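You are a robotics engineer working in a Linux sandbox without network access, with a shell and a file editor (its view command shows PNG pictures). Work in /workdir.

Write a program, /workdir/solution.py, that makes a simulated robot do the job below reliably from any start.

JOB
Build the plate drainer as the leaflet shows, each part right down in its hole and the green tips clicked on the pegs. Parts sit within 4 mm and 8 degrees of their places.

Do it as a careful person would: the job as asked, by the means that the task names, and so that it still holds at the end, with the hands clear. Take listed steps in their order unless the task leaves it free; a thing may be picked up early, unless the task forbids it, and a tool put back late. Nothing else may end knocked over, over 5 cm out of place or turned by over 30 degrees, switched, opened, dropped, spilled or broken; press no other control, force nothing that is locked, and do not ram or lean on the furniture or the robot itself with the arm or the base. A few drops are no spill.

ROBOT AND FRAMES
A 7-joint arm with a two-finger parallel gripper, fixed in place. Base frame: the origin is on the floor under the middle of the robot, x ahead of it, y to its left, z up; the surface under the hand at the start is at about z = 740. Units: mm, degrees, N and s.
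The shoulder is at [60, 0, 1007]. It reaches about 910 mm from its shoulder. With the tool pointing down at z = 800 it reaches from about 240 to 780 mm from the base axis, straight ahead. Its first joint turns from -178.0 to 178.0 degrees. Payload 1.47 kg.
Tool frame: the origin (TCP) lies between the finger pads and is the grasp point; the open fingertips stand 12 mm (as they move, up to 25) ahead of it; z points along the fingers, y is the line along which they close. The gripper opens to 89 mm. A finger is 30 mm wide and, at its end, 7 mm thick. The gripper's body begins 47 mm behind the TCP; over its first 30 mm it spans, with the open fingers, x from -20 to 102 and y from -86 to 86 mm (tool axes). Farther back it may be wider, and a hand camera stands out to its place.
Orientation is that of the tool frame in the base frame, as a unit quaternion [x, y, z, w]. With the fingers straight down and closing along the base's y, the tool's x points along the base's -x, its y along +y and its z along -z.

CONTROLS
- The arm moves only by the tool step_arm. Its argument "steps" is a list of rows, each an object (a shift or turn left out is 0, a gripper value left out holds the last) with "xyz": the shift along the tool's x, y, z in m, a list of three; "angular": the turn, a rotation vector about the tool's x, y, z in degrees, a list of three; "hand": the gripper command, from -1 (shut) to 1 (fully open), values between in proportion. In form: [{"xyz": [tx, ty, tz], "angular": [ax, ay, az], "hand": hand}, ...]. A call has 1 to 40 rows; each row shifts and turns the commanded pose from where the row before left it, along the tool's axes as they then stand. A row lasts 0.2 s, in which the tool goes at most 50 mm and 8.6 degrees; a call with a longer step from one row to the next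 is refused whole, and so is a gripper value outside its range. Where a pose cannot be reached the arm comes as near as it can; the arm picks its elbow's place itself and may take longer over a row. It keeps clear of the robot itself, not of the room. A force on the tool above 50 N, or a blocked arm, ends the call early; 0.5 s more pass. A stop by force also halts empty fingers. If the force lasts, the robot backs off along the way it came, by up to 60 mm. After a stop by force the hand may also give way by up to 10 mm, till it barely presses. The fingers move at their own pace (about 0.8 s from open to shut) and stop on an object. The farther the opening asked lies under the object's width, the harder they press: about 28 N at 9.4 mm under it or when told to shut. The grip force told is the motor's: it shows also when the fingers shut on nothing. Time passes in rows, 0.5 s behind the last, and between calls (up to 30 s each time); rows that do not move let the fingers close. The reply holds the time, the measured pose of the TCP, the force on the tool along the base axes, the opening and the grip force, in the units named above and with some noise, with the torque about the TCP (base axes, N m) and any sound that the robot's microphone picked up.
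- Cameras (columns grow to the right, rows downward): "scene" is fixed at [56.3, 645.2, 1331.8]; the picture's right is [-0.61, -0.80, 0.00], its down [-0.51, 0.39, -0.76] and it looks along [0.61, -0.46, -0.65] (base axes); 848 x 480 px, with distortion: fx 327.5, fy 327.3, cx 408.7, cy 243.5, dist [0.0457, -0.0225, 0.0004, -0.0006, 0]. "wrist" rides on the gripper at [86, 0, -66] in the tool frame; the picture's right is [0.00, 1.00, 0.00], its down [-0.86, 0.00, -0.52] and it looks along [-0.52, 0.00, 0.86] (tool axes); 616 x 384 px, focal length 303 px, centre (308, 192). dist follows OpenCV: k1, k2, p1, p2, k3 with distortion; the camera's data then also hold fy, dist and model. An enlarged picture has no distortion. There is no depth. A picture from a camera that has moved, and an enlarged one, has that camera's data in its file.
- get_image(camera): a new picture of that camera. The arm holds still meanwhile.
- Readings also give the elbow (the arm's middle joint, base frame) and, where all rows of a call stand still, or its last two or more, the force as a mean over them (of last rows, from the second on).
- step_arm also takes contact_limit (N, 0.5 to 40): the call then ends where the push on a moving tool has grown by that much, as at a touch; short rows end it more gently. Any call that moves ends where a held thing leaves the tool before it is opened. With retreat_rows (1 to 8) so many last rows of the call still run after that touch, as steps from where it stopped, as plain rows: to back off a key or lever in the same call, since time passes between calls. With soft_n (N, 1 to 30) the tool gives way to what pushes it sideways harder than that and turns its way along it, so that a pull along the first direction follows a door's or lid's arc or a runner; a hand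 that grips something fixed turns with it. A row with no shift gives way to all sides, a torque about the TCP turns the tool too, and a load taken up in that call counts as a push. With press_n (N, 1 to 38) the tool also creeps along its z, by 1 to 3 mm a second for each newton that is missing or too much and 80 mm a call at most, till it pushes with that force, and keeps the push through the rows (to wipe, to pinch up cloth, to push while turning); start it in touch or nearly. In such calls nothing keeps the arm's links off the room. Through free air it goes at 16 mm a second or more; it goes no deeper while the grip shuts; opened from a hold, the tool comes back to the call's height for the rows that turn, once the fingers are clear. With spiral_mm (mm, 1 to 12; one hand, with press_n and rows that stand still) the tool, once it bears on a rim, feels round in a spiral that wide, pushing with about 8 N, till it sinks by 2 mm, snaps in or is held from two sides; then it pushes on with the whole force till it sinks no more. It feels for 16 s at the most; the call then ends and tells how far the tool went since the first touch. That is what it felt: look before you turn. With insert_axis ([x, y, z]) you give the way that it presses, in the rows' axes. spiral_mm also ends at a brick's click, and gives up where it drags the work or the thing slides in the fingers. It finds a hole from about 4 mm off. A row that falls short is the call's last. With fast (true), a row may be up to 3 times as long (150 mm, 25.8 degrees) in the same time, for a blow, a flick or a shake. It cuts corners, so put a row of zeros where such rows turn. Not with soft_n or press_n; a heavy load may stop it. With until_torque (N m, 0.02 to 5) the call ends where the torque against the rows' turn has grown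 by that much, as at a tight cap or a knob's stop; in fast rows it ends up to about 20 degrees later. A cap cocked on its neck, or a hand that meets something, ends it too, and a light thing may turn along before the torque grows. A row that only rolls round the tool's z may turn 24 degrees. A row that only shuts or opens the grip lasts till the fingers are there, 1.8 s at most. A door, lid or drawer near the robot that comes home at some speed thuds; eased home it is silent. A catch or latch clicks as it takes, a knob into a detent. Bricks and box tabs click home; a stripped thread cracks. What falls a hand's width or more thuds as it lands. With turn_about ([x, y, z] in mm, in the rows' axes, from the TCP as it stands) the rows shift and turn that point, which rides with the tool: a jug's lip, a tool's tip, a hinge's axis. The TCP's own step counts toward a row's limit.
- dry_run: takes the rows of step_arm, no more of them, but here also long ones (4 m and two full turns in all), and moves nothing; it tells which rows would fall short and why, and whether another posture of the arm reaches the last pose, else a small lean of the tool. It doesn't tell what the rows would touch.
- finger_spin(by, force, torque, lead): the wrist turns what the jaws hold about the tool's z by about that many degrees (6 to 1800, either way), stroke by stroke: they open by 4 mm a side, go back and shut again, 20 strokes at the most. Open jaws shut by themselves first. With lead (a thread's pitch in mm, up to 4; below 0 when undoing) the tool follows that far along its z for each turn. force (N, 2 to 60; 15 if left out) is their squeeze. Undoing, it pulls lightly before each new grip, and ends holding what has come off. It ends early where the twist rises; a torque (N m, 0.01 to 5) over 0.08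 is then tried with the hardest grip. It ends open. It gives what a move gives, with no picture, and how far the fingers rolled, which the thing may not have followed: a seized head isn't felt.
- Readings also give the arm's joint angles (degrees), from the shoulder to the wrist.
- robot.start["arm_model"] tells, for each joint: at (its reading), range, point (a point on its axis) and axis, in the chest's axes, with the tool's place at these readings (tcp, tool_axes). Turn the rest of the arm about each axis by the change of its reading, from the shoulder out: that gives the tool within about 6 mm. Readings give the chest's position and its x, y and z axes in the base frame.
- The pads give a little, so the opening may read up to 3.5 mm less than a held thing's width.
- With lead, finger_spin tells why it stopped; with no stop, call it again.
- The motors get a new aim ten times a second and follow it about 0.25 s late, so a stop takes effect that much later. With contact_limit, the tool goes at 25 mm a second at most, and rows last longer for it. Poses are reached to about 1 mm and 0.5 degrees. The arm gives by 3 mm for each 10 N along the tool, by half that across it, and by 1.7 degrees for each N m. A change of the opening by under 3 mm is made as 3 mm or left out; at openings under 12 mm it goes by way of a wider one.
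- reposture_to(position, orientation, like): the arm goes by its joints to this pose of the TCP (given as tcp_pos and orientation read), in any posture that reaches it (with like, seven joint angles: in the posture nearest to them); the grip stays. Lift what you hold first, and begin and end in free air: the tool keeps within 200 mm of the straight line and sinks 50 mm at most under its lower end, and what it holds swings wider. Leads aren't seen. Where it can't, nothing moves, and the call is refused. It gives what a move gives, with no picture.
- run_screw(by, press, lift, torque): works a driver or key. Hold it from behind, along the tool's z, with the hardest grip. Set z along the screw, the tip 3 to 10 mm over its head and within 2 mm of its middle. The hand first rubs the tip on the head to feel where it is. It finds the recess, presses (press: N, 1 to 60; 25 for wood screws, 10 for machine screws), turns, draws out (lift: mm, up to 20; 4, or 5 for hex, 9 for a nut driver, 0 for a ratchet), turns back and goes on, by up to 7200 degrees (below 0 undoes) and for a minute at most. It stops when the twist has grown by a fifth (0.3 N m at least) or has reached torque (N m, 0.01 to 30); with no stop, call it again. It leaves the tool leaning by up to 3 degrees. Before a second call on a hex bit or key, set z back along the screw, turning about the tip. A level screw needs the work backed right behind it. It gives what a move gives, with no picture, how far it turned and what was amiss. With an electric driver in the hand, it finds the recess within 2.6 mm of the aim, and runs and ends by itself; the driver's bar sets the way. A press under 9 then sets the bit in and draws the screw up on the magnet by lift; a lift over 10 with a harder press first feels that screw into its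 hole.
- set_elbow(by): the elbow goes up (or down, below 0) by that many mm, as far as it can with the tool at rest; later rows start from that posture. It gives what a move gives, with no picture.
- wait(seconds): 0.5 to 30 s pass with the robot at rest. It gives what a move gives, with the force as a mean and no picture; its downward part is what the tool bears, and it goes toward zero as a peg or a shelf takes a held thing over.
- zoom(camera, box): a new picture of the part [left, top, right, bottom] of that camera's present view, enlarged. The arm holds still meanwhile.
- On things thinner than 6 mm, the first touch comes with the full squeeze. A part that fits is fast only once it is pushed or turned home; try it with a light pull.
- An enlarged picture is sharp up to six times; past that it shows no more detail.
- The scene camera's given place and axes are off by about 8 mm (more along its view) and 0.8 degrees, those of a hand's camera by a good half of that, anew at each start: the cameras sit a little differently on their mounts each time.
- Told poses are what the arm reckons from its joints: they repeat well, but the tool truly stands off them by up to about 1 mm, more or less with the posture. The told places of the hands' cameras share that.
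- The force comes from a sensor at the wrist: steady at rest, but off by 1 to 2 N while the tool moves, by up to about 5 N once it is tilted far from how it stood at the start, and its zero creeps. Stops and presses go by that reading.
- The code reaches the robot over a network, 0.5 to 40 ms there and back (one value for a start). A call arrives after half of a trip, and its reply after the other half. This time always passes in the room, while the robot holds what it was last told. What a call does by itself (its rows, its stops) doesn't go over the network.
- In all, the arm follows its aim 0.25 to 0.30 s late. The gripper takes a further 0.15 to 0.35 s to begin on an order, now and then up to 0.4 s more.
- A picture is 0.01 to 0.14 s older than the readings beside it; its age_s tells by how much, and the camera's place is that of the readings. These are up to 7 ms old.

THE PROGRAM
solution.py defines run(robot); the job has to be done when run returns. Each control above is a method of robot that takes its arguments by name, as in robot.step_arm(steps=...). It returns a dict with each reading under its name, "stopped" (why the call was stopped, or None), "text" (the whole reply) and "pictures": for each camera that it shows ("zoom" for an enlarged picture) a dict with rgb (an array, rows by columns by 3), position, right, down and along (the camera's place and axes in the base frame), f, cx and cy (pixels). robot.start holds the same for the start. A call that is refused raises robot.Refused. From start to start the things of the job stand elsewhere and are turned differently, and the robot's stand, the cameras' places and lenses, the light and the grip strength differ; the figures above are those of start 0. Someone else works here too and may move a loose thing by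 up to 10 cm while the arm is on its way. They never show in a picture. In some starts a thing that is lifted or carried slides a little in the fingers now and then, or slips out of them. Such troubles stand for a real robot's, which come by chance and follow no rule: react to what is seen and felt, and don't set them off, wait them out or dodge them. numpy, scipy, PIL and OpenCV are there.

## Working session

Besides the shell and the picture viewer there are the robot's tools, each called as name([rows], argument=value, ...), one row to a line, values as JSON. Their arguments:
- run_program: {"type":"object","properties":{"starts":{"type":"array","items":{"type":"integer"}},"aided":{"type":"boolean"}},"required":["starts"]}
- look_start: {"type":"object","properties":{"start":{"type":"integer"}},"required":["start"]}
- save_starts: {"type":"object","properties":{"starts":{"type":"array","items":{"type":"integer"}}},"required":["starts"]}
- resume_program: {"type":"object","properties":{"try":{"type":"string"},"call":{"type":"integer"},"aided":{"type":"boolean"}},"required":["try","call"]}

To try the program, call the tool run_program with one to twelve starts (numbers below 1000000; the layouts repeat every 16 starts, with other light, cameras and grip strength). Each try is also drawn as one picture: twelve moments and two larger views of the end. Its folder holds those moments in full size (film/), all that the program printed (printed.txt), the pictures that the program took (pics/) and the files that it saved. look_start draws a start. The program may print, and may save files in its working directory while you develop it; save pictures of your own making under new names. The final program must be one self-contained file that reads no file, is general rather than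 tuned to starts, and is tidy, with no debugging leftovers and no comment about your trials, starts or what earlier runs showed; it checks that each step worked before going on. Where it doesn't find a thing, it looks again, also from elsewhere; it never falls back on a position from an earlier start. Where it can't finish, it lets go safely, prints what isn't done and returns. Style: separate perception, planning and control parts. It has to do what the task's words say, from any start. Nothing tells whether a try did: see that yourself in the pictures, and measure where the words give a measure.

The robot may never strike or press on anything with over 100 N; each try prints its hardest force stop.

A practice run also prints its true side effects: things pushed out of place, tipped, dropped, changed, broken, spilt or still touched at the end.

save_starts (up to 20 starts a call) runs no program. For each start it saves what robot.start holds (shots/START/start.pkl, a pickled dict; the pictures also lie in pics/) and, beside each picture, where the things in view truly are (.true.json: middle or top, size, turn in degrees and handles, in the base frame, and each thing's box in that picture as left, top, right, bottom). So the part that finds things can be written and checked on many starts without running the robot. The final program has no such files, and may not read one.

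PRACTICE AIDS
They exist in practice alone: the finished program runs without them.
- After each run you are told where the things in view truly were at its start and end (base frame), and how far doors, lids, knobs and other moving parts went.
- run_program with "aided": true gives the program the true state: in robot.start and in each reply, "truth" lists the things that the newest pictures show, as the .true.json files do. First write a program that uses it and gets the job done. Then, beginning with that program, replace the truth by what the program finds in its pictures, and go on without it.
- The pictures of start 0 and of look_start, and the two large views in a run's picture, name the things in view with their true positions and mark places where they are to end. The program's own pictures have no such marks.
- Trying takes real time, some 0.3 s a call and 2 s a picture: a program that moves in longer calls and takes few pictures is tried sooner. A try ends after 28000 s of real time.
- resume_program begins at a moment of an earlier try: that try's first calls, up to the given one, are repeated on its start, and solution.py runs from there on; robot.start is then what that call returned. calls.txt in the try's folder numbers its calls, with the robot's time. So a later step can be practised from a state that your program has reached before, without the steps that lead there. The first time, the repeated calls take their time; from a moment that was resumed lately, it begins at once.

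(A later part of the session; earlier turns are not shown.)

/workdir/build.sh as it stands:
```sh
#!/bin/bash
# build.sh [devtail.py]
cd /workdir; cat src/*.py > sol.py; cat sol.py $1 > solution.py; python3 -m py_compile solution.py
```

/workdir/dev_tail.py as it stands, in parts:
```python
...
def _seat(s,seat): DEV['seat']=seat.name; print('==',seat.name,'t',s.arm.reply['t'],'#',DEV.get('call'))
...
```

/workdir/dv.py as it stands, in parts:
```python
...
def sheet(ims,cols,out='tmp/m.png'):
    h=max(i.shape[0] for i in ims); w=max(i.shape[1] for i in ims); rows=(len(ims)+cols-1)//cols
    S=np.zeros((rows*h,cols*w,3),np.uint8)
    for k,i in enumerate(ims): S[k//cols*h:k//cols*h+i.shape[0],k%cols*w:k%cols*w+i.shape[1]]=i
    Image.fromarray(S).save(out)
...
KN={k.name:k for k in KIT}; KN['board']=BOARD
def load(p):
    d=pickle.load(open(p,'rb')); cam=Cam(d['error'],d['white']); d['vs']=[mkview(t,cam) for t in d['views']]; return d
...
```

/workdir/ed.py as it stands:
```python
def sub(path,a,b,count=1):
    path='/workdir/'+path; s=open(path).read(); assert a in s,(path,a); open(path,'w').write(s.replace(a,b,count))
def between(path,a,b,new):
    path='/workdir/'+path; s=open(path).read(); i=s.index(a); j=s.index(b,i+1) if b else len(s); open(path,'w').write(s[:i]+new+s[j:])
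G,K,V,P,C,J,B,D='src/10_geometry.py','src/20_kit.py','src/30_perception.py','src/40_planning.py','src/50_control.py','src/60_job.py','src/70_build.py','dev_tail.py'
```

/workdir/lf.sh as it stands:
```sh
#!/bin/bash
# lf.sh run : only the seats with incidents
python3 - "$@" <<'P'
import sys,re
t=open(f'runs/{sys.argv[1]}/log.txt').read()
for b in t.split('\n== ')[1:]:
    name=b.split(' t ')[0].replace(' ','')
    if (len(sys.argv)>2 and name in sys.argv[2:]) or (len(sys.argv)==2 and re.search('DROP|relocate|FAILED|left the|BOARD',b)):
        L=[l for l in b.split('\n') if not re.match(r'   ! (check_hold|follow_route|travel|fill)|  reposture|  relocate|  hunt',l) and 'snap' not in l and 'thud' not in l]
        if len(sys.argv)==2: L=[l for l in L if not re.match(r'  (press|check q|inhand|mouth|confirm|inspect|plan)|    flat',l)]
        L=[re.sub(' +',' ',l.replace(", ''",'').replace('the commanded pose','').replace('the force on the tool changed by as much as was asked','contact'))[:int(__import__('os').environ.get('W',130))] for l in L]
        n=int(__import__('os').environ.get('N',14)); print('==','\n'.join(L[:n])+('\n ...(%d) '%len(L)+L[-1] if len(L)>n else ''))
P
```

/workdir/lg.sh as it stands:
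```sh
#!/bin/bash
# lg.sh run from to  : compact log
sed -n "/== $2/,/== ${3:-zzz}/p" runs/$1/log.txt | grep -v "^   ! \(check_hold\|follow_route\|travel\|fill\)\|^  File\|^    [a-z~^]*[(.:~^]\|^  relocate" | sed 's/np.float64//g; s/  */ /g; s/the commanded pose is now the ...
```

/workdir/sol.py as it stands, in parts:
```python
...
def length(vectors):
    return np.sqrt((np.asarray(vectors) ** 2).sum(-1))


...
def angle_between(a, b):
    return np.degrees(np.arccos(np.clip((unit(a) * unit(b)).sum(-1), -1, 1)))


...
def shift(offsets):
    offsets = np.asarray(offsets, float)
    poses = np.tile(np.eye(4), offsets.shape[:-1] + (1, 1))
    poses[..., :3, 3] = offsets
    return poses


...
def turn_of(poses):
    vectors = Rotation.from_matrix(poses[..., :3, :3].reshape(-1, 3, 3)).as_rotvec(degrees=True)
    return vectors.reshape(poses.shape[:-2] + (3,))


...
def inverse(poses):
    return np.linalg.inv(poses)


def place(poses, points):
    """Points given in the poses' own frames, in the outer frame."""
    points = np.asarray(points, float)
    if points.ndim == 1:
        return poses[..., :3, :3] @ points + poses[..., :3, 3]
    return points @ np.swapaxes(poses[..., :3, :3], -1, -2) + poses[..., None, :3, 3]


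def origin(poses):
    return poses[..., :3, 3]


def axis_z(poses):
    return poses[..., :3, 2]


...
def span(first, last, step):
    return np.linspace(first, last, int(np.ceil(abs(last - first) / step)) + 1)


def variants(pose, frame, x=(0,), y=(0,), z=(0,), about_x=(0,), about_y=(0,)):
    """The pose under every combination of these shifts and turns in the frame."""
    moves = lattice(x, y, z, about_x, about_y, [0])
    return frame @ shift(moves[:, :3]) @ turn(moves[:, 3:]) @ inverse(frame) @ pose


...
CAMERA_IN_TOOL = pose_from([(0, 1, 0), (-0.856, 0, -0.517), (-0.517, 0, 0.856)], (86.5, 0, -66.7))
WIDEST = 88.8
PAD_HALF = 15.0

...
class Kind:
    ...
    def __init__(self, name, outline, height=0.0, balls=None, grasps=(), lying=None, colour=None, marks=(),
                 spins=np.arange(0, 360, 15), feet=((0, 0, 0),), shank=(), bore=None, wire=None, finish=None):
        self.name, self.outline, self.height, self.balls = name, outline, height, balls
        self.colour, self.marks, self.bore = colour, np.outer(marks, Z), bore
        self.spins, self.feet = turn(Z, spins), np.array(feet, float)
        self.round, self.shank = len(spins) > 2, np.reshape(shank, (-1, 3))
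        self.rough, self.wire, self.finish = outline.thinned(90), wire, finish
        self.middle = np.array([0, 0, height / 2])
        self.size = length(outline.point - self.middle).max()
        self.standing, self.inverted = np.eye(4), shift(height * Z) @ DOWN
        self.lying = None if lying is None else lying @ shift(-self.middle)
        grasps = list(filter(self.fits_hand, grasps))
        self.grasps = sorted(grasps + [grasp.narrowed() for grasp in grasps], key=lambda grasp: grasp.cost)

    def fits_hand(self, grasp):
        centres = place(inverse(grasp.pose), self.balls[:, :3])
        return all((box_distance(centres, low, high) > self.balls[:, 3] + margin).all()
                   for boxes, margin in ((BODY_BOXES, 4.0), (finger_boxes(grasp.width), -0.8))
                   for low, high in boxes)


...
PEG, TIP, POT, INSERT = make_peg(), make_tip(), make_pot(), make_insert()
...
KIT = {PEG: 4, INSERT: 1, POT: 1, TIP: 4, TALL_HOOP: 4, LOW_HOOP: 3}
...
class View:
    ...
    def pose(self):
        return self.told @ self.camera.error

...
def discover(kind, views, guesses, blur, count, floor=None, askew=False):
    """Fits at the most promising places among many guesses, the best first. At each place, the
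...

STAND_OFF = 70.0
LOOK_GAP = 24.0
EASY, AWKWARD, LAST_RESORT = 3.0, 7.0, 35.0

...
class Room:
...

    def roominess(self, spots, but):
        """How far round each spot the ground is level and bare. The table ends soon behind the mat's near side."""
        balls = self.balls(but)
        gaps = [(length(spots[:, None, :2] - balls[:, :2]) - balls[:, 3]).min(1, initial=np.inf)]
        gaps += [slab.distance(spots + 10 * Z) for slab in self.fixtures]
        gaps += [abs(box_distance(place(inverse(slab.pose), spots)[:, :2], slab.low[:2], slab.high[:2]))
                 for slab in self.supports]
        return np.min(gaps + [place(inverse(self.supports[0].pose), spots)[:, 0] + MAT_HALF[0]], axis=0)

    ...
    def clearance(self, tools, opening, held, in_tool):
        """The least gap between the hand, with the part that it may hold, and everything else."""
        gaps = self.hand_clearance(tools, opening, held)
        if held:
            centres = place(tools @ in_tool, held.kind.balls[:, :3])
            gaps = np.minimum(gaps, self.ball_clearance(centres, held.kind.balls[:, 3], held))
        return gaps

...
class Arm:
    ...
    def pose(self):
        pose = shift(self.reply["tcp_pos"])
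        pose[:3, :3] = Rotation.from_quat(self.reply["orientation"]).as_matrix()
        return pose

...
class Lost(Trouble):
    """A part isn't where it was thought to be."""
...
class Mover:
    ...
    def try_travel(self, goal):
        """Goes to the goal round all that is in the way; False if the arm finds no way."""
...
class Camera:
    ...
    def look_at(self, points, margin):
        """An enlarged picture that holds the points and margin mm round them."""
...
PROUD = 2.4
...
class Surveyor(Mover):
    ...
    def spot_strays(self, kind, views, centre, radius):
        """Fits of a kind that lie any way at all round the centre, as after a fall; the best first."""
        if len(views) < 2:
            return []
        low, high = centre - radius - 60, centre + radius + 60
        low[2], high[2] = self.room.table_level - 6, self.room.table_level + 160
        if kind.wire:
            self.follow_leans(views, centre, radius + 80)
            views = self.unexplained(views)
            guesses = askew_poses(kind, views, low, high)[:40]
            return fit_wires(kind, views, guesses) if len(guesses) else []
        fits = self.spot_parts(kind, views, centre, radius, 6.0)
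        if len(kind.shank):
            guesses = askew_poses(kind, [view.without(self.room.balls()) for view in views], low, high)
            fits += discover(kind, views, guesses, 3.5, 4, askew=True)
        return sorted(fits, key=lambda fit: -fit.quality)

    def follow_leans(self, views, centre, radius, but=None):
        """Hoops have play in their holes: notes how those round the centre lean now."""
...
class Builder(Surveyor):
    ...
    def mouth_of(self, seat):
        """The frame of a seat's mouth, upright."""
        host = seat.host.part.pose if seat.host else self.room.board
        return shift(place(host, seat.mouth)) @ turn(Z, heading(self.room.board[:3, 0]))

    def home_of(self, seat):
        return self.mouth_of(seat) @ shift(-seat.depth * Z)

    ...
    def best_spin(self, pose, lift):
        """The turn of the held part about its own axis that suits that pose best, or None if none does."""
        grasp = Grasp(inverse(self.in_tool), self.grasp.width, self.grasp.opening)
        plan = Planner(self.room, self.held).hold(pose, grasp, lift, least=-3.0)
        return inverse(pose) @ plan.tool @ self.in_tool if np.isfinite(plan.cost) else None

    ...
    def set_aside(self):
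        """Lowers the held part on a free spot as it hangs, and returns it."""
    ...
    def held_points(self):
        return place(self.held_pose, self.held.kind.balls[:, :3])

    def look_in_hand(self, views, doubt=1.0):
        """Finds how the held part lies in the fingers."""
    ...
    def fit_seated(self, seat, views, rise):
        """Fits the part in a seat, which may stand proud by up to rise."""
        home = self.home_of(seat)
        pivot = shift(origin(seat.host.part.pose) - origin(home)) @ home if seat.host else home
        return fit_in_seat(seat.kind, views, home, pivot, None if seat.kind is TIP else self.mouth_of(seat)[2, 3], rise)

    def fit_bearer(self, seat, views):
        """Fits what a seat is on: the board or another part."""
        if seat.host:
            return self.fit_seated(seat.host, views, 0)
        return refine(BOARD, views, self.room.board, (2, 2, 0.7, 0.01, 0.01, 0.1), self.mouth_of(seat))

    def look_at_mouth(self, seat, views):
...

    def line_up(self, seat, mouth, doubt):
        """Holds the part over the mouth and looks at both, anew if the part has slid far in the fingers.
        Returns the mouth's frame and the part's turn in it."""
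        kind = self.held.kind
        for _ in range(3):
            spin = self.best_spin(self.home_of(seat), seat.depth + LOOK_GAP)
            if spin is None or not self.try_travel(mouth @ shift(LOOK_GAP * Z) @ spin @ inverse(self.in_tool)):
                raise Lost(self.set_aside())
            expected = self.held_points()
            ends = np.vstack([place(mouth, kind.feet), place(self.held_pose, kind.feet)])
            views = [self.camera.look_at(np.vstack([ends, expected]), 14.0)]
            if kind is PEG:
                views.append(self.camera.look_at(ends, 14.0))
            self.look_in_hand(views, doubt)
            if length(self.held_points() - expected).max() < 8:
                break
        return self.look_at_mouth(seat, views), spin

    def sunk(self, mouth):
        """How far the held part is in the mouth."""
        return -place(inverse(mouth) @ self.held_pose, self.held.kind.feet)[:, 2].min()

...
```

```bash
cd /workdir && for s in 33 34 40 48; do N=6 ./lf.sh 026_start$s; done; for s in 43 45; do python3 - $s <<'E'
import re,sys
t=open(f'/workdir/runs/026_start{sys.argv[1]}/log.txt').read()
for b in t.split('\n== ')[1:]:
    if b.count('press 7 ')>1: print('\n'.join(re.sub(' +',' ',l)[:135] for l in b.split('\n')))
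E
done
```

```text
== pot t 527.5 # 346
 ! take Lost('the pot was lost')
 strays 3 [(0.92, 83, -240, 22, 0), (0.41, 218, -210, -7, 90), (0.34, 198, -174, -7, 90, 'X')]
 -> pot [ 83. -240. 22.] 0 missing 0 
== hoop 5 t 447.1 # 294
 #301 458.9 ['stopped in row 4: the held thing left the tool; is now the measured one'] [84.9, 675.7, 866.1] [0.4, -0.2, 0.3] 0.0
 ! take Lost('the low hoop was lost')
 strays 5 [(0.82, -11, 283, 12, 8), (0.25, -4, 323, 39, 84, 'X'), (0.17, -281, 288, 71, 144, 'X')]
 -> low hoop [-11. 283. 17.] 7 missing 0 
== tip 1 t 175.1 # 115
 ! take Lost('the tip was lost')
 strays 3 [(0.97, -161, -347, -15, 0, 'X'), (0.95, -106, -270, -15, 0, 'X'), (0.94, -138, -154, -15, 0)]
 -> tip [-139. -154. -15.] 1 missing 0 
== hoop 6 t 516.2 # 338
 #347 527.9 ['stopped in row 4: the held thing left the tool; is now the measured one'] [485.4, 417.4, 867.0] [-1.9, -0.2, -0.4] 0
 ! take Lost('the low hoop was lost')
 strays 5 [(0.78, -10, 283, 12, 8), (0.27, 88, 126, 28, 118, 'X'), (0.26, 116, 95, 3, 105, 'X')]
 -> low hoop [-10. 283. 17.] 8 missing 0 
tip 4 t 339.5 # 205
 inspect 0.67 [-211. -159. -26.] [-1. 0.06 0.02] 
 plan 5.9 lean 14 twist 23 grasp 29 stop None cpu 1.0
 confirm q 0.98 moved [ 0.31 -0.33 0.05] tilt 89.2
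 inhand q 0.99 foot [-1.46 -0.43 1.04] rot [-0.03 -2.05 0.11] w 16.3
 mouth q 0.66 [-0.8 -6.15 0.07] tilt 3.5
 press 7 #223 from [[0.4, 0.4, 1.9]] to [[1.1, -0.0, 0.6]] F [-1.0, 0.4, 5.7] dt 2.1
 inhand q 1.00 foot [ 0.1 -0.24 -0.24] rot [-0. 0.74 0. ] w 18.4
 mouth q 0.77 [0.26 2.34 0.07] tilt 2.4
 press 7 #230 from [[0.2, 0.2, 2.9]] to [[1.6, 0.2, 0.5]] F [-1.2, 0.7, 5.5] dt 2.1
 press 7 #235 from [[0.0, -0.0, 2.9]] to [[2.3, 0.2, 0.3]] F [-0.9, 0.9, 5.7] dt 2.1
 inhand q 1.00 foot [ 0.25 0.14 -0.19] rot [ 0.02 0.49 -0.09] w 18.4
 mouth q 0.71 [ 0.14 -0.71 -0.05] tilt 2.8
 press 7 #242 from [[0.6, 0.2, 2.8]] to [[2.2, -0.4, 0.3]] F [-1.4, 0.5, 5.2] dt 2.2
 press 7 #247 from [[-0.0, 0.2, 3.0]] to [[1.8, 0.5, 0.3]] F [-1.0, 0.6, 5.8] dt 2.1
 press 7 #252 from [[0.4, -0.8, 2.7]] to [[1.8, -1.1, 0.3]] F [-0.9, 0.6, 5.9] dt 2.1
 inhand q 1.00 foot [-0.17 -0.1 0.25] rot [ 0.01 0.09 -0.03] w 18.4
 mouth q 0.73 [-0.91 0.08 0.05] tilt 2.7
 press 7 #259 from [[1.4, -0.0, 2.8]] to [[3.0, -0.3, 0.2]] F [-1.4, 0.8, 4.7] dt 2.1
 press 7 #264 from [[-0.4, 1.3, 3.0]] to [[0.7, 0.6, 0.2]] F [-1.7, 0.5, 5.0] dt 2.1
 press 7 #269 from [[-0.7, -0.9, 2.5]] to [[1.4, -1.7, 0.3]] F [-1.3, 0.7, 5.3] dt 2.1
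 inhand q 1.00 foot [-0.26 0.21 -0.58] rot [ 0.02 -0.04 -0.08] w 18.4
 mouth q 0.50 [ 0.8 2.66 -0.02] tilt 1.5
 press 7 #277 from [[-0.7, 0.0, 2.9]] to [[-0.4, -0.7, -5.2]] F [-1.2, 0.3, 4.1] dt 2.1
 press 14 #278 from [[-0.4, -0.7, -5.2]] to [[2.8, -0.4, -7.9]] F [-1.3, 0.3, 12.5] dt 2.3
 #279 421.5 ['heard: snap'] [593.8, 327.1, 872.8] [-1.2, 0.8, 15.5] 18.4
 press 17 #279 from [[2.8, -0.4, -7.9]] to [[3.4, -0.8, -12.1]] F [-1.2, 0.8, 15.5] dt 2.1
 check q 0.66 off [-0.2 -0.94 0.4 ] tilt 0.4
 check q 0.81 off [2.75 0.72 1.43] tilt 1.3
tip 4 t 329.2 # 203
 inspect 0.86 [-206. -165. -26.] [-1. -0.04 0.01] 
 plan 8.9 lean 16 twist 7 grasp 36 stop [ 16. -359. -17.] cpu 17.8
 confirm q 0.93 moved [ 0.49 -0.27 0.21] tilt 89.2
 inhand q 0.99 foot [ 0.19 -1.22 0.49] rot [0.16 2.98 0.58] w 16.4
 press 2.5 #220 from [[-44.3, -312.5, -106.7]] to [[-44.1, -312.7, -113.8]] F [-0.1, 0.3, 3.2] dt 3.1
 inspect 0.95 [ 18. -359. -16.] [-0.71 -0.7 0.02] 
 plan 3.2 lean 44 twist 70 grasp 13 stop None cpu 0.9
 confirm q 0.98 moved [ 0.49 0.08 -0.15] tilt 89.1
 inhand q 0.97 foot [-2.04 0.33 -0.47] rot [ 0.13 -1.45 -0.13] w 16.4
 mouth q 0.89 [1.51 4.01 0.18] tilt 2.3
 press 7 #240 from [[0.2, 0.2, 2.7]] to [[1.2, -0.0, -0.2]] F [-1.0, -0.4, 6.9] dt 2.1
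 inhand q 0.99 foot [-0.87 -0.04 0.47] rot [ 0.18 0.87 -0.17] w 18.4
 mouth q 0.88 [ 0.18 0.54 -0.03] tilt 2.6
 press 7 #247 from [[0.1, 0.2, 2.4]] to [[1.2, -0.6, 0.4]] F [-1.0, -0.6, 7.2] dt 2.1
 press 7 #252 from [[0.2, 0.2, 2.7]] to [[1.4, -0.3, 0.4]] F [-1.0, -0.5, 6.8] dt 2.2
 inhand q 1.00 foot [-0.31 0.24 0.4 ] rot [-0. 0.14 0. ] w 18.4
 mouth q 0.84 [ 0.05 -0.1 0.02] tilt 2.5
 press 7 #259 from [[0.7, -0.3, 2.3]] to [[2.1, -0.8, 0.3]] F [-0.9, -0.7, 6.6] dt 2.2
 press 7 #264 from [[-0.1, 0.4, 2.5]] to [[0.6, 0.4, 0.2]] F [-0.9, -0.6, 6.8] dt 2.1
 press 7 #270 from [[-0.4, 0.0, 2.3]] to [[1.0, -1.1, -6.0]] F [-0.8, -0.3, 6.7] dt 4.3
 #271 434.8 ['heard: snap'] [564.6, 8.2, 874.8] [-0.7, -0.3, 7.6] 18.4
 press 14 #272 from [[1.0, -1.1, -6.0]] to [[2.5, -1.1, -12.0]] F [-0.8, -0.2, 13.6] dt 4.3
 check q 0.87 off [-0.47 -3.23 0.66] tilt 1.7
 check q 0.94 off [-0.8 -4.42 1.02] tilt 2.1
```

```bash
cd /workdir && ls runs/026_start43/*tip4*.jpg && python3 - <<'E'
from dv import *
fs=sorted(glob.glob('runs/026_start43/*tip4_seat0.jpg'))
ims=[np.array(Image.open(f))[:, 200:1050] for f in (fs[0],fs[-2],fs[-1])]
sheet([cv2.resize(i,None,fx=.6,fy=.6,interpolation=cv2.INTER_AREA) for i in ims],3)
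E
```

```text
runs/026_start43/o022_tip4_inspect0.jpg
runs/026_start43/o022_tip4_inspect1.jpg
runs/026_start43/o023_tip4_pick0.jpg
runs/026_start43/o024_tip4_seat0.jpg
runs/026_start43/o025_tip4_seat0.jpg
runs/026_start43/o026_tip4_seat0.jpg
runs/026_start43/o027_tip4_seat0.jpg
runs/026_start43/o028_tip4_seat0.jpg
runs/026_start43/o029_tip4_check0.jpg
```

View /workdir/tmp/m.png

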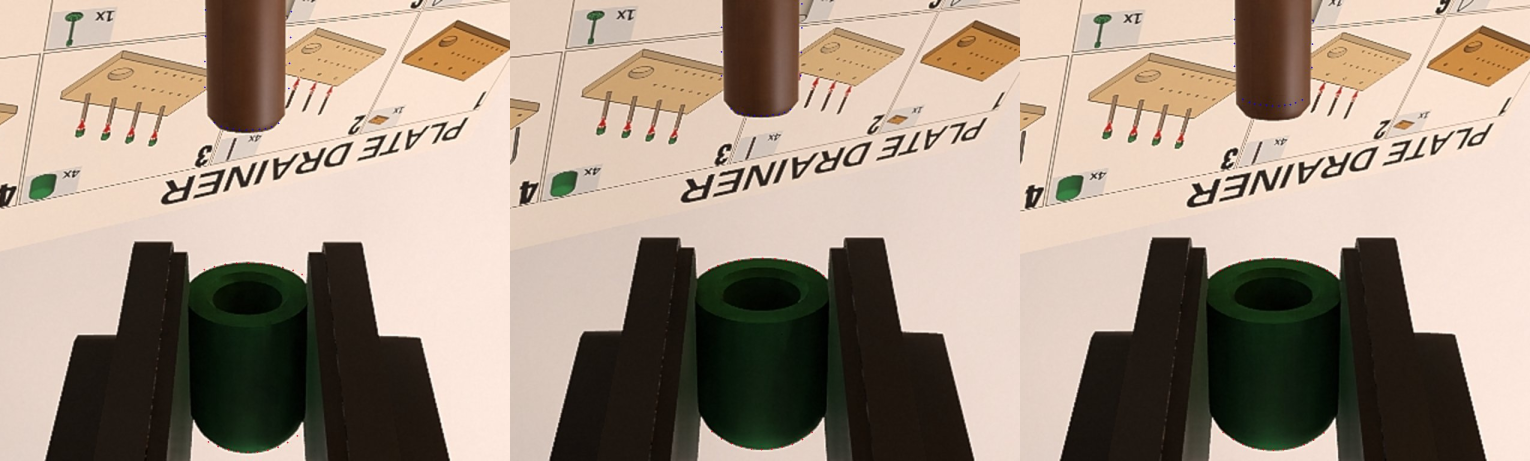

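```bash
cd /workdir && cat > t53.py <<'E'
import re,glob,sys,collections
S=collections.defaultdict(list)
for r in sys.argv[1:]:
  for f in sorted(glob.glob(f'runs/{r}_*/log.txt')):
    for b in open(f).read().split('\n== ')[1:]:
        k=b.split()[0]
        for g in b.split('  plan ')[1:]:
            m=re.match(r'\S+ lean (\d+) twist \S+ grasp (\d+) stop (\S+)',g); n=len(re.findall(r'press [47] ',g))
            if m and n: S[k,'top' if int(m[2])<(4 if k!='tip' else 1) or 'inspect' not in b else 'other'].append((n,m[2],f[5:16].replace('_start','/').strip('/l')))
for k,v in sorted(S.items()): print(k,len(v),dict(sorted(collections.Counter(x[0] for x in v).items())),[x for x in v if x[0]>2][:12])
E
python3 t53.py 022 023 024 025 026
```

```text
('hoop', 'other') 26 {1: 22, 2: 1, 11: 1, 12: 2} [(12, '48', '023/38'), (12, '42', '023/38'), (11, '160', '024/3')]
('hoop', 'top') 228 {1: 207, 2: 21} []
('insert', 'other') 4 {1: 2, 12: 2} [(12, '9', '022/22'), (12, '9', '023/38')]
('insert', 'top') 33 {1: 23, 12: 10} [(12, '0', '022/19'), (12, '0', '022/19'), (12, '0', '022/19'), (12, '0', '022/19'), (12, '0', '022/19'), (12, '0', '022/19'), (12, '0', '022/19'), (12, '0', '022/19'), (12, '0', '022/19'), (12, '0', '022/19')]
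('peg', 'top') 168 {1: 167, 2: 1} []
('pot', 'other') 7 {1: 6, 3: 1} [(3, '5', '022/19')]
('pot', 'top') 19 {1: 19} []
('tip', 'other') 24 {1: 18, 2: 4, 6: 1, 10: 1} [(10, '29', '026/43'), (6, '13', '026/45')]
('tip', 'top') 150 {1: 142, 2: 1, 12: 7} [(12, '0', '022/21'), (12, '0', '022/21'), (12, '0', '022/21'), (12, '0', '022/21'), (12, '0', '022/21'), (12, '0', '022/21'), (12, '0', '022/21')]
```

```bash
cd /workdir && cat > tmp/e3.py <<'E'
from ed import *
sub(B,'''            return self.fit_seated(seat.host, views, 0)
''','''            return self.fit_seated(seat.host, views, PROUD if len(views) > 1 else 0)
''')
between(B,'    def line_up','    def sunk','''    def look_from_beside(self, tool, seat):
        """Where the camera would look at a part's mouth too flatly to tell its distance: a picture of it
        from a little to one side."""
        mouth = origin(self.mouth_of(seat))
        if seat.host and angle_between(origin(tool @ CAMERA_IN_TOOL) - mouth, Z) > 55:
            for beside in shift(15 * Z) @ tool @ shift(np.outer((40, -40), Y)):
                if self.room.clearance(beside[None], self.grasp.width, self.held, self.in_tool)[0] > 8:
                    if self.try_travel(beside):
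                        return [self.camera.look_at(mouth[None], 35.0)]
        return []

    def line_up(self, seat, mouth, doubt):
        """Holds the part over the mouth and looks at both, anew if the part has slid far in the fingers.
        Returns the mouth's frame and the part's turn in it."""
        kind = self.held.kind
        for _ in range(3):
            spin = self.best_spin(self.home_of(seat), seat.depth + LOOK_GAP)
            if spin is None:
                raise Lost(self.set_aside())
            tool = mouth @ shift(LOOK_GAP * Z) @ spin @ inverse(self.in_tool)
            side_views = self.look_from_beside(tool, seat)
            if not self.try_travel(tool):
                raise Lost(self.set_aside())
            expected = self.held_points()
            ends = np.vstack([place(mouth, kind.feet), place(self.held_pose, kind.feet)])
            views = [self.camera.look_at(np.vstack([ends, expected]), 14.0)]
            if kind is PEG:
                views.append(self.camera.look_at(ends, 14.0))
            self.look_in_hand(views, doubt)
            if length(self.held_points() - expected).max() < 8:
                break
        return self.look_at_mouth(seat, views + side_views), spin

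''')
E
PYTHONPATH=. python3 tmp/e3.py; W=150 ./lg.sh 023_start38 'insert' | head -12;  W=150 ./lg.sh 022_start22 'insert' | head -12; ls runs/023_start38/*insert_seat0.jpg runs/022_start22/*insert_seat0.jpg | head -20 | tr '\n' ' '
```

```text
== insert t 1163.4 # 709
 inspect 0.71 flat [(0.71, 250, -281, -21, 98, 'X')] askew [(0.71, 250, -281, -21, 98, 'X')] [ 0.98 0.11 -0.15]
 plan 10.2 lean 37 twist 16 grasp 21 stop [ 55. -275. -10.] cpu 14.8
 confirm q 0.76 moved [-0.05 0.71 -0.06] tilt 98.4
 inhand q 0.79 foot [-7.69 -0.25 1.6 ] rot [ 0.06 -2.51 -0.06] w 15.9
 press 2.5 #724 from [[95.0, -101.0, 4.7]] to [[95.4, -101.6, -12.2]] F [-1.7, 1.6, -0.3] dt 3.2
 inspect 0.67 flat [(0.67, 54, -276, -10, 98, 'X')] askew [(0.66, 54, -276, -10, 97, 'X')] [ 0.02 -0.99 -0.13]
 plan 4.3 lean 23 twist 110 grasp 9 stop None cpu 1.5
 reposture [75.7, -15.1, -48.3] -> [20.0, -9.5, 0.0]
 confirm q 0.81 moved [-1.46 1.07 -0.04] tilt 97.6
 inhand q 0.81 foot [-3.38 -1.85 8.32] rot [ 0.2 -4.56 -0.73] w 15.9
 inhand q 0.75 foot [-0.25 -0.32 -0.77] rot [ 0.03 0.18 -0.08] w 15.9
== insert t 616.1 # 403
 inspect 0.64 flat [(0.64, 248, -281, -20, 99, 'X')] askew [(0.61, 249, -281, -20, 100, 'X')] [ 0.98 0.11 -0.16]
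 plan 10.3 lean 36 twist 16 grasp 21 stop [ 55. -275. -10.] cpu 11.1
 confirm q 0.70 moved [ 1.34 2.32 -0.08] tilt 98.9
 inhand q 0.66 foot [-2.26 -2.03 -3.48] rot [-0.52 -0.51 0.52] w 16.0
 press 2.5 #419 from [[94.3, -103.2, 4.3]] to [[94.5, -102.6, -2.3]] F [-0.2, -0.2, 2.6] dt 6.3
 inspect 0.68 flat [(0.68, 54, -276, -10, 98, 'X')] askew [(0.67, 55, -277, -10, 101, 'X')] [ 0.01 -0.99 -0.14]
 plan 4.4 lean 23 twist 110 grasp 9 stop None cpu 1.2
 confirm q 0.74 moved [ 2.15 -1.58 -0.04] tilt 98.0
 inhand q 0.81 foot [-0.99 -0.49 5.9 ] rot [-0. -1.61 0.02] w 16.0
 mouth q 0.00 [0. 0. 0.] tilt 0.0
 press 4 #440 from [[0.6, -0.3, 2.7]] to [[0.6, -0.1, 2.6]] F [-0.7, 0.5, 2.8] dt 2.1
runs/022_start22/o059_insert_seat0.jpg runs/022_start22/o060_insert_seat0.jpg runs/022_start22/o061_insert_seat0.jpg runs/022_start22/o062_insert_seat0.jpg runs/022_start22/o063_insert_seat0.jpg runs/022_start22/o067_insert_seat0.jpg runs/023_start38/o083_insert_seat0.jpg runs/023_start38/o084_insert_seat0.jpg runs/023_start38/o085_insert_seat0.jpg runs/023_start38/o086_insert_seat0.jpg runs/023_start38/o087_insert_seat0.jpg runs/023_start38/o091_insert_seat0.jpg 
```

```bash
cd /workdir && W=130 ./lg.sh 023_start38 'insert' | sed -n '13,22p'; W=130 ./lg.sh 023_start38 'insert' | tail -9; python3 - <<'E'
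from dv import *
ims=[np.array(Image.open(f'runs/023_start38/o0{n}_insert_seat0.jpg')) for n in (83,91)]
sheet([cv2.resize(i,None,fx=.5,fy=.5,interpolation=cv2.INTER_AREA) for i in ims],2)
E
```

```text
 mouth q 0.00 [0. 0. 0.] tilt 0.0
 press 4 #749 from [[-0.4, -0.2, 2.8]] to [[-0.2, 0.1, -1.5]] F [0.9, -3.6, 10.3] dt 2.2
 inhand q 0.79 foot [ 0.25 0.31 -0.83] rot [-0.04 0.51 0.13] w 15.9
 mouth q 0.00 [0. 0. 0.] tilt 0.0
 press 4 #757 from [[0.8, -0.1, 2.6]] to [[1.1, 0.5, -1.5]] F [0.7, -3.8, 10.3] dt 2.2
 press 4 #765 from [[0.7, 0.1, 2.7]] to [[-0.2, 0.9, -1.7]] F [0.9, -2.8, 8.6] dt 8.8
 inhand q 0.77 foot [ 0.87 0.01 -2.31] rot [-0.03 1.31 0.1 ] w 15.9
 mouth q 0.00 [0. 0. 0.] tilt 0.0
 press 4 #773 from [[0.3, 0.4, 2.4]] to [[0.6, 0.5, -1.7]] F [1.1, -4.0, 8.8] dt 2.1
 press 4 #778 from [[-0.1, 0.7, 2.7]] to [[0.7, 0.3, -1.9]] F [0.9, -3.8, 8.8] dt 2.2
 plan 0.0 lean 0 twist -45 grasp 0 stop None cpu 0.3
 confirm q 0.67 moved [ 0.59 0.53 -0.11] tilt 0.8
 inhand q 0.75 foot [ 1.69 0.71 -0.83] rot [-0.4 -0.4 0. ] w 15.7
 mouth q 0.50 [0.62 0.18 0. ] tilt 0.1
 press 4 #858 from [[0.3, -0.2, 2.5]] to [[0.2, 0.0, -9.5]] F [0.6, -0.2, -1.0] dt 2.2
 press 8 #860 from [[0.0, -0.6, -83.6]] to [[2.1, -0.1, -88.5]] F [0.2, 0.4, 6.4] dt 2.2
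 check q 0.57 off [-0.5 -0.19 -0.01] tilt 0.4
 check q 0.72 off [-1.47 -0.62 -2.96] tilt 1.2
The plate drainer is built.
```

View /workdir/tmp/m.png

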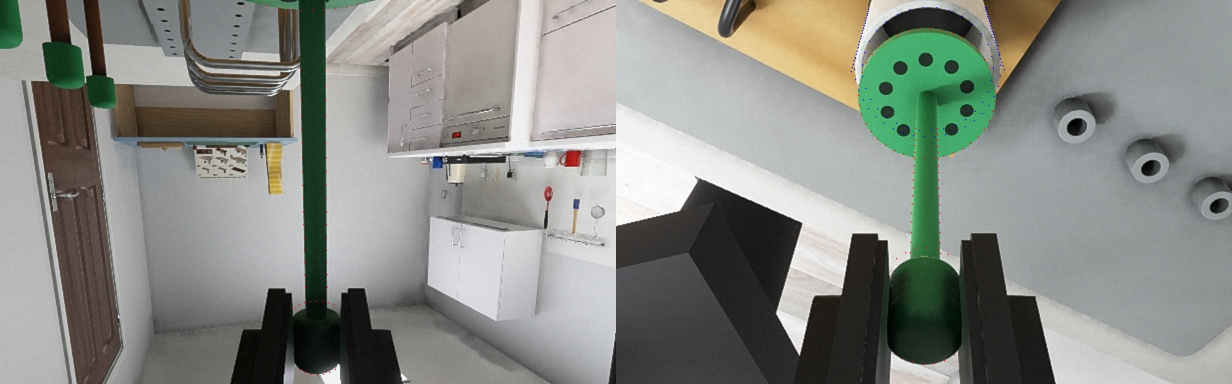

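```bash
cd /workdir && cat > tmp/e4.py <<'E'
from ed import *
sub(K,'''WIDEST = 88.8
''','''FIELD_OF_VIEW = np.array([0.95, 0.6])  # tangents, across and down the picture
LOOK_GAP = 24.0  # how high a part is held over its seat, for the camera to see both
WIDEST = 88.8
''')
sub(P,'LOOK_GAP = 24.0\n','')
sub(K,'''        grasps = list(filter(self.fits_hand, grasps))
''','''        grasps = list(filter(self.fits_hand, grasps))
        for grasp in grasps:
            grasp.poor_view += 0.0 if self.shows_seat(grasp) else 12.0
''')
sub(K,'''    def fits_hand(self''','''    def shows_seat(self, grasp):
        local = place(inverse(grasp.pose @ CAMERA_IN_TOOL), self.feet - LOOK_GAP * Z)
        return (abs(local[:, :2]) < FIELD_OF_VIEW * local[:, 2:]).all()

    def fits_hand(self''')
E
PYTHONPATH=. python3 tmp/e4.py && ./build.sh && python3 - <<'E'
from sol import *
for k in KIT:
    print(k.name,[(round(g.cost,1),round(angle_between(axis_z(g.pose),-Z)),round(angle_between(origin(g.pose@CAMERA_IN_TOOL),Z)),round(origin(g.pose)[2])) for g in k.grasps if g.poor_view>=12 and g.opening>g.width+6.5][:12],sum(g.poor_view>=12 for g in k.grasps),len(k.grasps))
E
```

```text
peg [(np.float64(2.0), 60, 68, 92), (np.float64(2.5), 75, 78, 89), (np.float64(3.0), 90, 88, 90), (np.float64(3.0), 90, 27, 90), (np.float64(3.5), 105, 98, 91), (np.float64(3.5), 105, 35, 91), (np.float64(4.0), 120, 117, 88), (np.float64(4.0), 120, 44, 88), (np.float64(4.5), 135, 54, 83), (np.float64(5.0), 150, 140, 78), (np.float64(5.0), 150, 64, 78), (np.float64(6.0), 90, 31, 58)] 52 100
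insert [(np.float64(2.0), 60, 61, 111), (np.float64(2.5), 75, 68, 111), (np.float64(3.0), 90, 76, 108), (np.float64(3.0), 90, 24, 108), (np.float64(3.5), 105, 86, 105), (np.float64(3.5), 105, 33, 105), (np.float64(4.0), 120, 40, 105), (np.float64(4.5), 135, 49, 101), (np.float64(5.0), 150, 57, 97), (np.float64(5.0), 90, 31, 50), (np.float64(5.5), 105, 44, 45), (np.float64(6.0), 120, 55, 45)] 26 64
pot [(np.float64(2.5), 75, 86, 73), (np.float64(3.0), 90, 103, 70), (np.float64(3.0), 90, 25, 70), (np.float64(3.5), 105, 123, 67), (np.float64(3.5), 105, 36, 67), (np.float64(4.0), 120, 47, 64), (np.float64(5.5), 105, 47, 25), (np.float64(6.0), 120, 61, 22), (np.float64(6.5), 135, 73, 23), (np.float64(7.0), 150, 85, 25)] 20 62
tip [(np.float64(5.0), 150, 97, -1)] 2 108
tall hoop [(np.float64(1.5), 36, 42, 118), (np.float64(1.5), 36, 42, 118), (np.float64(2.0), 43, 42, 117), (np.float64(2.0), 43, 42, 117), (np.float64(4.0), 31, 41, 119), (np.float64(4.0), 31, 41, 119), (np.float64(5.0), 75, 84, 78), (np.float64(5.0), 75, 84, 78), (np.float64(5.5), 75, 86, 74), (np.float64(5.5), 75, 86, 74), (np.float64(5.5), 90, 98, 73), (np.float64(5.5), 90, 30, 73)] 184 340
low hoop [(np.float64(5.5), 90, 116, 41), (np.float64(5.5), 90, 116, 41), (np.float64(6.0), 105, 131, 36), (np.float64(6.0), 105, 48, 36), (np.float64(6.0), 105, 131, 36), (np.float64(6.0), 105, 48, 36), (np.float64(6.5), 105, 123, 50), (np.float64(6.5), 105, 46, 50), (np.float64(6.5), 105, 123, 50), (np.float64(6.5), 105, 46, 50), (np.float64(6.5), 120, 143, 37), (np.float64(6.5), 120, 59, 37)] 144 344
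```

```bash
cd /workdir && cat > t54.py <<'E'
from dv import *
import re,collections
out=collections.defaultdict(list)
for run in sorted(glob.glob('runs/0[12]*')):
    if int(run[5:8])<19 or not os.path.exists(run+'/log.txt'): continue
    t=open(run+'/log.txt').read(); seen=set()
    for f in sorted(glob.glob(run+'/*_seat.pkl')):
        seat=f.split('_')[-2]
        if seat in seen or seat.startswith('tip'): continue
        seen.add(seat); d=pickle.load(open(f,'rb')); kn,pose=d['items'][0]; k=KN[kn]
        l=place(inverse(d['tool']@CAMERA_IN_TOOL)@pose,k.feet); up=np.degrees(np.arctan2(abs(l[:,1]),l[:,2])).max(); ac=np.degrees(np.arctan2(abs(l[:,0]),l[:,2])).max()
        fl=angle_between(origin(inverse(pose)@d['tool']@CAMERA_IN_TOOL),Z)
        b=[b for b in t.split('\n== ')[1:] if b.split(' t ')[0].replace(' ','')==seat]
        if not b: continue
        g=[g for g in b[0].split('  plan ') if 'mouth q' in g]
        if g and (up>22 or fl>55): out[kn].append((round(up),round(fl),len(re.findall('press 4 ',g[0]))))
for k,v in out.items(): print(k,sorted(collections.Counter(v).items()))
E
python3 t54.py | sed 's/, 1)/)/g'
```

```text
peg [((8, 66, 4)), ((18, 57), 5), ((18, 58)), ((23, 66)), ((23, 67)), ((25, 69))]
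tall hoop [((13, 63, 12)), ((13, 64)), ((15, 63)), ((23, 28)), ((28, 51)), ((30, 52)), ((30, 53)), ((31, 52, 11))]
pot [((13, 62, 3)), ((17, 74)), ((17, 76)), ((18, 75)), ((26, 17)), ((27, 17))]
insert [((34, 23), 2), ((36, 66, 12)), ((37, 67, 12))]
```

```bash
cd /workdir && cat > tmp/e5.py <<'E'
from ed import *
sub(K,'LOOK_GAP = 24.0  # how high a part is held over its seat, for the camera to see both\n','')
sub(P,'STAND_OFF = 70.0\n','STAND_OFF = 70.0\nLOOK_GAP = 24.0  # how high a part is held over its seat, for the camera to see both\n')
sub(K,'self.feet - LOOK_GAP * Z','self.feet'); sub(K,'shows_seat','shows_feet',2); sub(K,'else 12.0','else 8.0')
E
PYTHONPATH=. python3 tmp/e5.py && ./build.sh && cat t41.py | head -30; W=160 ./lg.sh 022_start19 'pot' 'insert' | cut -c1-150 | head -24; W=150 ./lg.sh 022_start21 'tip 1' 'hoop 1' | grep -n "==\|plan\|relocate\|->\|snap\|finger\|check q" | head -24
```

```text
from dv import *
def show(R,P,part,seat):
    home=shift(place(R.board,seat.mouth)-seat.depth*Z)@turn(Z,heading(R.board[:3,0])); t=time.time(); r=Planner(R,part).plan(home,seat.depth+24); g=r.grasp
    print('  plan %.1f'%r.cost,*( ('lean %.0f twist %.0f'%(angle_between(axis_z(r.tool),-Z),R.kinematics.twist(r.tool)),'pt',g.point,'tilt %.0f view %.1f'%(angle_between(axis_z(g.pose),-Z),g.poor_view),'stop',None if r.stopover is None else (place(inverse(R.board)@r.stopover,part.kind.middle).round(),axis_z(inverse(R.board)@r.stopover))) if g else ()),'cpu %.0f'%(time.time()-t)); return r
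if __name__=='__main__':
  for run,seat,pat,i in [('023_start35','pot','pot_inspect',0),('023_start37','hoop4','hoop4_inspect',-1),('023_start41','hoop7','hoop5_inspect',-1),('023_start38','hoop4','hoop4_inspect',0)]:
    R,cam,seats,d=state(run,seat); s=[x for x in seats if x.name.replace(' ','')==seat][0]
    n,p=load(sorted(glob.glob(f'runs/{run}/*{pat}.pkl'))[i])['items'][0]
    part=[q for q in R.parts if q.kind is s.kind and not q.seat][0]; part.pose=R.settled(s.kind,p); print(run,place(inverse(R.board)@part.pose,s.kind.middle),axis_z(inverse(R.board)@p))
    for k in range(3):
        r=show(R,None,part,s)
        if r.stopover is None: break
        part.pose=shift((0,0,0 if s.kind.round else -9))@r.stopover
== pot t 559.4 # 357
 inspect 0.90 flat [(0.9, 222, -380, -7, 90, 'X')] askew [(0.89, 222, -380, -7, 91, 'X')] [-0.99 0.14 -0. ]
 plan 1.7 lean 47 twist 15 grasp 5 stop None cpu 0.3
 confirm q 0.94 moved [-0.13 -0.09 -0.08] tilt 90.1
 inhand q 0.94 foot [-1.1 0.46 2.18] rot [ 0. -0.95 -0. ] w 58.0
 mouth q 0.36 [-0.81 0.1 -0. ] tilt 0.0
 press 4 #377 from [[-0.5, -0.1, 2.7]] to [[-0.2, -0.1, -1.1]] F [0.1, 0.2, 2.8] dt 2.2
 inhand q 0.84 foot [ 0.75 -0.14 -0.34] rot [ 0.14 -0.06 -0.13] w 58.0
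 mouth q 0.36 [-0.48 0.26 0.1 ] tilt 0.0
 press 4 #385 from [[-0.3, -0.9, 2.8]] to [[-0.3, -0.9, -0.5]] F [0.3, 0.5, 2.6] dt 2.2
 press 4 #390 from [[0.3, 0.3, 2.9]] to [[0.5, -0.6, -8.2]] F [1.0, 0.6, -0.8] dt 2.2
 press 8 #391 from [[0.5, -0.6, -8.2]] to [[1.0, -1.2, -17.3]] F [0.9, -0.8, 6.1] dt 2.5
 check q 0.84 off [-0.38 0.79 0.35] tilt 0.1
 check q 0.84 off [-0.37 0.64 0.46] tilt 0.1
== insert t 613.9 # 397
1:== tip 1 t 180.5 # 112
2: plan 2.0 lean 15 twist -2 grasp 1 stop None cpu 1.5
8: -> tip [-147. -47. -15.] 0 missing 0
9: plan 1.7 lean 15 twist -2 grasp 1 stop None cpu 2.2
15: #150 239.1 ['heard: snap'] [527.3, 269.8, 889.6] [0.1, -0.1, 17.5] 18.4
17: check q 0.89 off [-0.55 0.72 0.17] tilt 0.4
18: check q 0.97 off [0.84 1.42 1.78] tilt 0.7
19:== tip 2 t 249.5 # 157
20: plan 1.1 lean 15 twist 16 grasp 1 stop None cpu 0.9
26: #173 272.5 ['heard: snap'] [525.7, 188.1, 889.8] [0.3, -0.3, 17.4] 18.4
28: check q 0.82 off [0.89 0.63 0.18] tilt 0.3
29: check q 0.94 off [2.56 1.5 2.19] tilt 1.4
30:== tip 3 t 282.9 # 180
31: plan 1.1 lean 15 twist 3 grasp 1 stop None cpu 0.8
39: check q 0.41 off [-10.89 -3.08 -0.38] tilt 5.4
40: check q 0.71 off [-5.08 -1.56 8.53] tilt 2.6
41: fingertips False
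42: check q 0.23 off [11.52 4.4 -0.59] tilt 5.9
43: check q 0.37 off [14.18 -5.23 13.49] tilt 7.4
44: check q 0.27 off [10.56 -0.14 -0.54] tilt 5.2
45: check q 0.32 off [11.99 0.38 3.29] tilt 5.9
55: -> tip [ 70. 121. 97.] 1 missing 1
63: reposture [67.9, 27.5, -117.5] -> [-30.5, -9.3, -1.9]
66: plan 0.2 lean 0 twist 68 grasp 0 stop None cpu 0.2
```

```bash
cd /workdir && W=150 ./lg.sh 022_start21 'tip 3' 'hoop 1' | sed -n '3,17p'; W=130 ./lg.sh 022_start19 'insert' | sed -n '2,8p'; ls runs/022_start21/*tip3*.jpg | head -14 | sed 's/.*\///' | tr '\n' ' '; python3 - <<'E'
from dv import *
fs=sorted(glob.glob('runs/022_start21/*tip3_check*.jpg'))[:2]+sorted(glob.glob('runs/022_start19/*insert_seat0.jpg'))[:1]
sheet([cv2.resize(np.array(Image.open(f)),None,fx=.42,fy=.42,interpolation=cv2.INTER_AREA) for f in fs],3)
E
```

```text
 confirm q 0.99 moved [-0.11 0.83 0.09] tilt 0.5
 inhand q 0.92 foot [-3.86 0.76 1.72] rot [-0.31 -9.82 0.11] w 16.4
 mouth q 0.98 [-0.22 -0.56 0.02] tilt 0.2
 press 7 #193 from [[-0.0, 0.0, 2.3]] to [[1.9, 0.5, -3.6]] F [1.3, 0.0, 6.9] dt 2.1
 press 14 #194 from [[1.9, 0.5, -3.6]] to [[3.3, 1.0, -7.9]] F [0.5, -0.3, 13.5] dt 2.4
 press 17 #195 from [[3.3, 1.0, -7.9]] to [[4.3, 1.0, -8.3]] F [0.5, -0.1, 16.4] dt 2.2
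 press 20 #196 from [[4.3, 1.0, -8.3]] to [[5.3, 1.7, -8.3]] F [0.3, -0.1, 20.9] dt 1.9
 check q 0.41 off [-10.89 -3.08 -0.38] tilt 5.4
 check q 0.71 off [-5.08 -1.56 8.53] tilt 2.6
 fingertips False
 check q 0.23 off [11.52 4.4 -0.59] tilt 5.9
 check q 0.37 off [14.18 -5.23 13.49] tilt 7.4
 check q 0.27 off [10.56 -0.14 -0.54] tilt 5.2
 check q 0.32 off [11.99 0.38 3.29] tilt 5.9
 hunt tip [ 63. -41. 103.]
 plan 0.0 lean 0 twist 104 grasp 0 stop None cpu 0.2
 confirm q 0.65 moved [0.2 0.02 0.21] tilt 0.8
 inhand q 0.77 foot [ 0.11 -0.7 -1.23] rot [0.2 0.34 0. ] w 15.5
 mouth q 0.45 [-0.02 0.99 -0.37] tilt 0.9
 press 4 #412 from [[-1.0, -0.1, 3.2]] to [[-0.9, -0.1, 3.1]] F [0.6, 0.4, 2.3] dt 2.1
 inhand q 0.79 foot [-0.23 0.78 -0.51] rot [-0.2 -0.04 0. ] w 15.5
 mouth q 0.41 [ 1.4 -1.18 0.01] tilt 0.3
o022_tip3_pick0.jpg o023_tip3_seat0.jpg o024_tip3_check0.jpg o025_tip3_check0.jpg o026_tip3_check0.jpg o026_tip3_check1.jpg o027_tip3_hunt0.jpg o027_tip3_hunt1.jpg o027_tip3_hunt2.jpg o028_tip3_hunt0.jpg o028_tip3_hunt1.jpg o028_tip3_hunt2.jpg o029_tip3_hunt0.jpg o029_tip3_hunt1.jpg 
```

View /workdir/tmp/m.png

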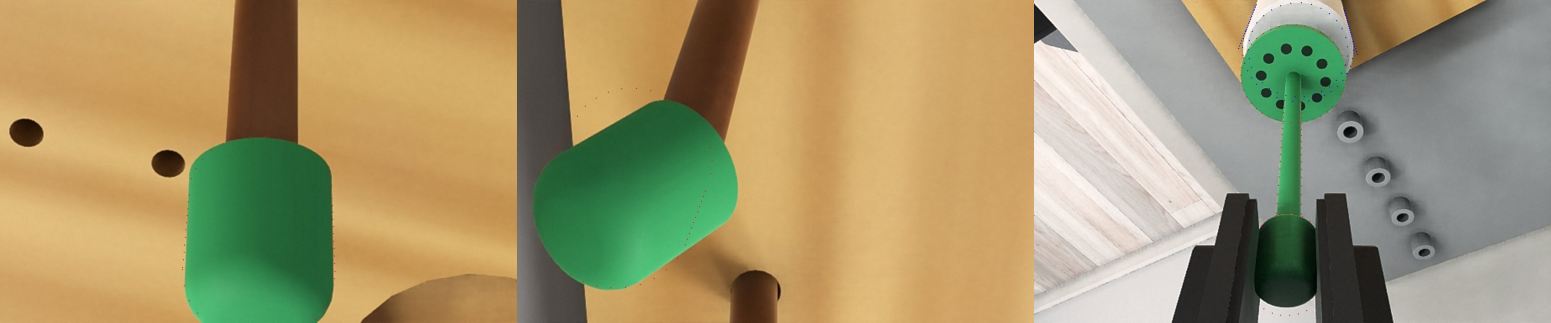

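```bash
cd /workdir && cat > tmp/e6.py <<'E'
from ed import *
sub(B,'''            expected = self.held_points()
            ends = np.vstack([place(mouth, kind.feet), place(self.held_pose, kind.feet)])
            views = [self.camera.look_at(np.vstack([ends, expected]), 14.0)]
''','''            expected = self.held_pose
            ends = np.vstack([place(mouth, kind.feet), place(expected, kind.feet)])
            views = [self.camera.look_at(np.vstack([ends, self.held_points()]), 14.0)]
''')
sub(B,'''            if length(self.held_points() - expected).max() < 8:
''','''            slid = inverse(expected) @ self.held_pose
            if length(origin(slid)) < 8 and length(turn_of(slid)) < 4:
''')
sub(J,'''            fits += discover(kind, views, guesses, 3.5, 4, askew=True)
''','''            fits += discover(kind, views, guesses, 3.5, 4, askew=True)
        if kind is TIP:
            fits += discover(kind, views, self.room.perches(), 2.5, 4, askew=True)
''')
sub(P,'''    def roominess(self''','''    def perches(self):
        """Poses of a tip that hangs cocked on the top of a seated peg."""
        tops = [part.pose @ shift((PEG.height - 4) * Z) for part in self.parts if part.seat and part.kind is PEG]
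        near, leans = (-4, 0, 4), span(-45, 45, 15)
        return np.reshape([variants(top, top, near, near, near, leans, leans) for top in tops], (-1, 4, 4))

    def roominess(self''')
E
PYTHONPATH=. python3 tmp/e6.py && ./build.sh && ls runs/025_start14/*hoop4*{pick,seat}0.jpg | sed 's/.*\///' | tr '\n' ' '; python3 - <<'E'
from dv import *
fs=sorted(glob.glob('runs/025_start14/*hoop4_pick0.jpg'))[2:3]+sorted(glob.glob('runs/025_start14/*hoop4_inspect0.jpg'))[1:2]
sheet([cv2.resize(np.array(Image.open(f)),None,fx=.6,fy=.6,interpolation=cv2.INTER_AREA) for f in fs],2)
E
```

```text
o041_hoop4_pick0.jpg o046_hoop4_pick0.jpg o048_hoop4_pick0.jpg o053_hoop4_pick0.jpg ls: cannot access 'runs/025_start14/*hoop4*seat0.jpg': No such file or directory
```

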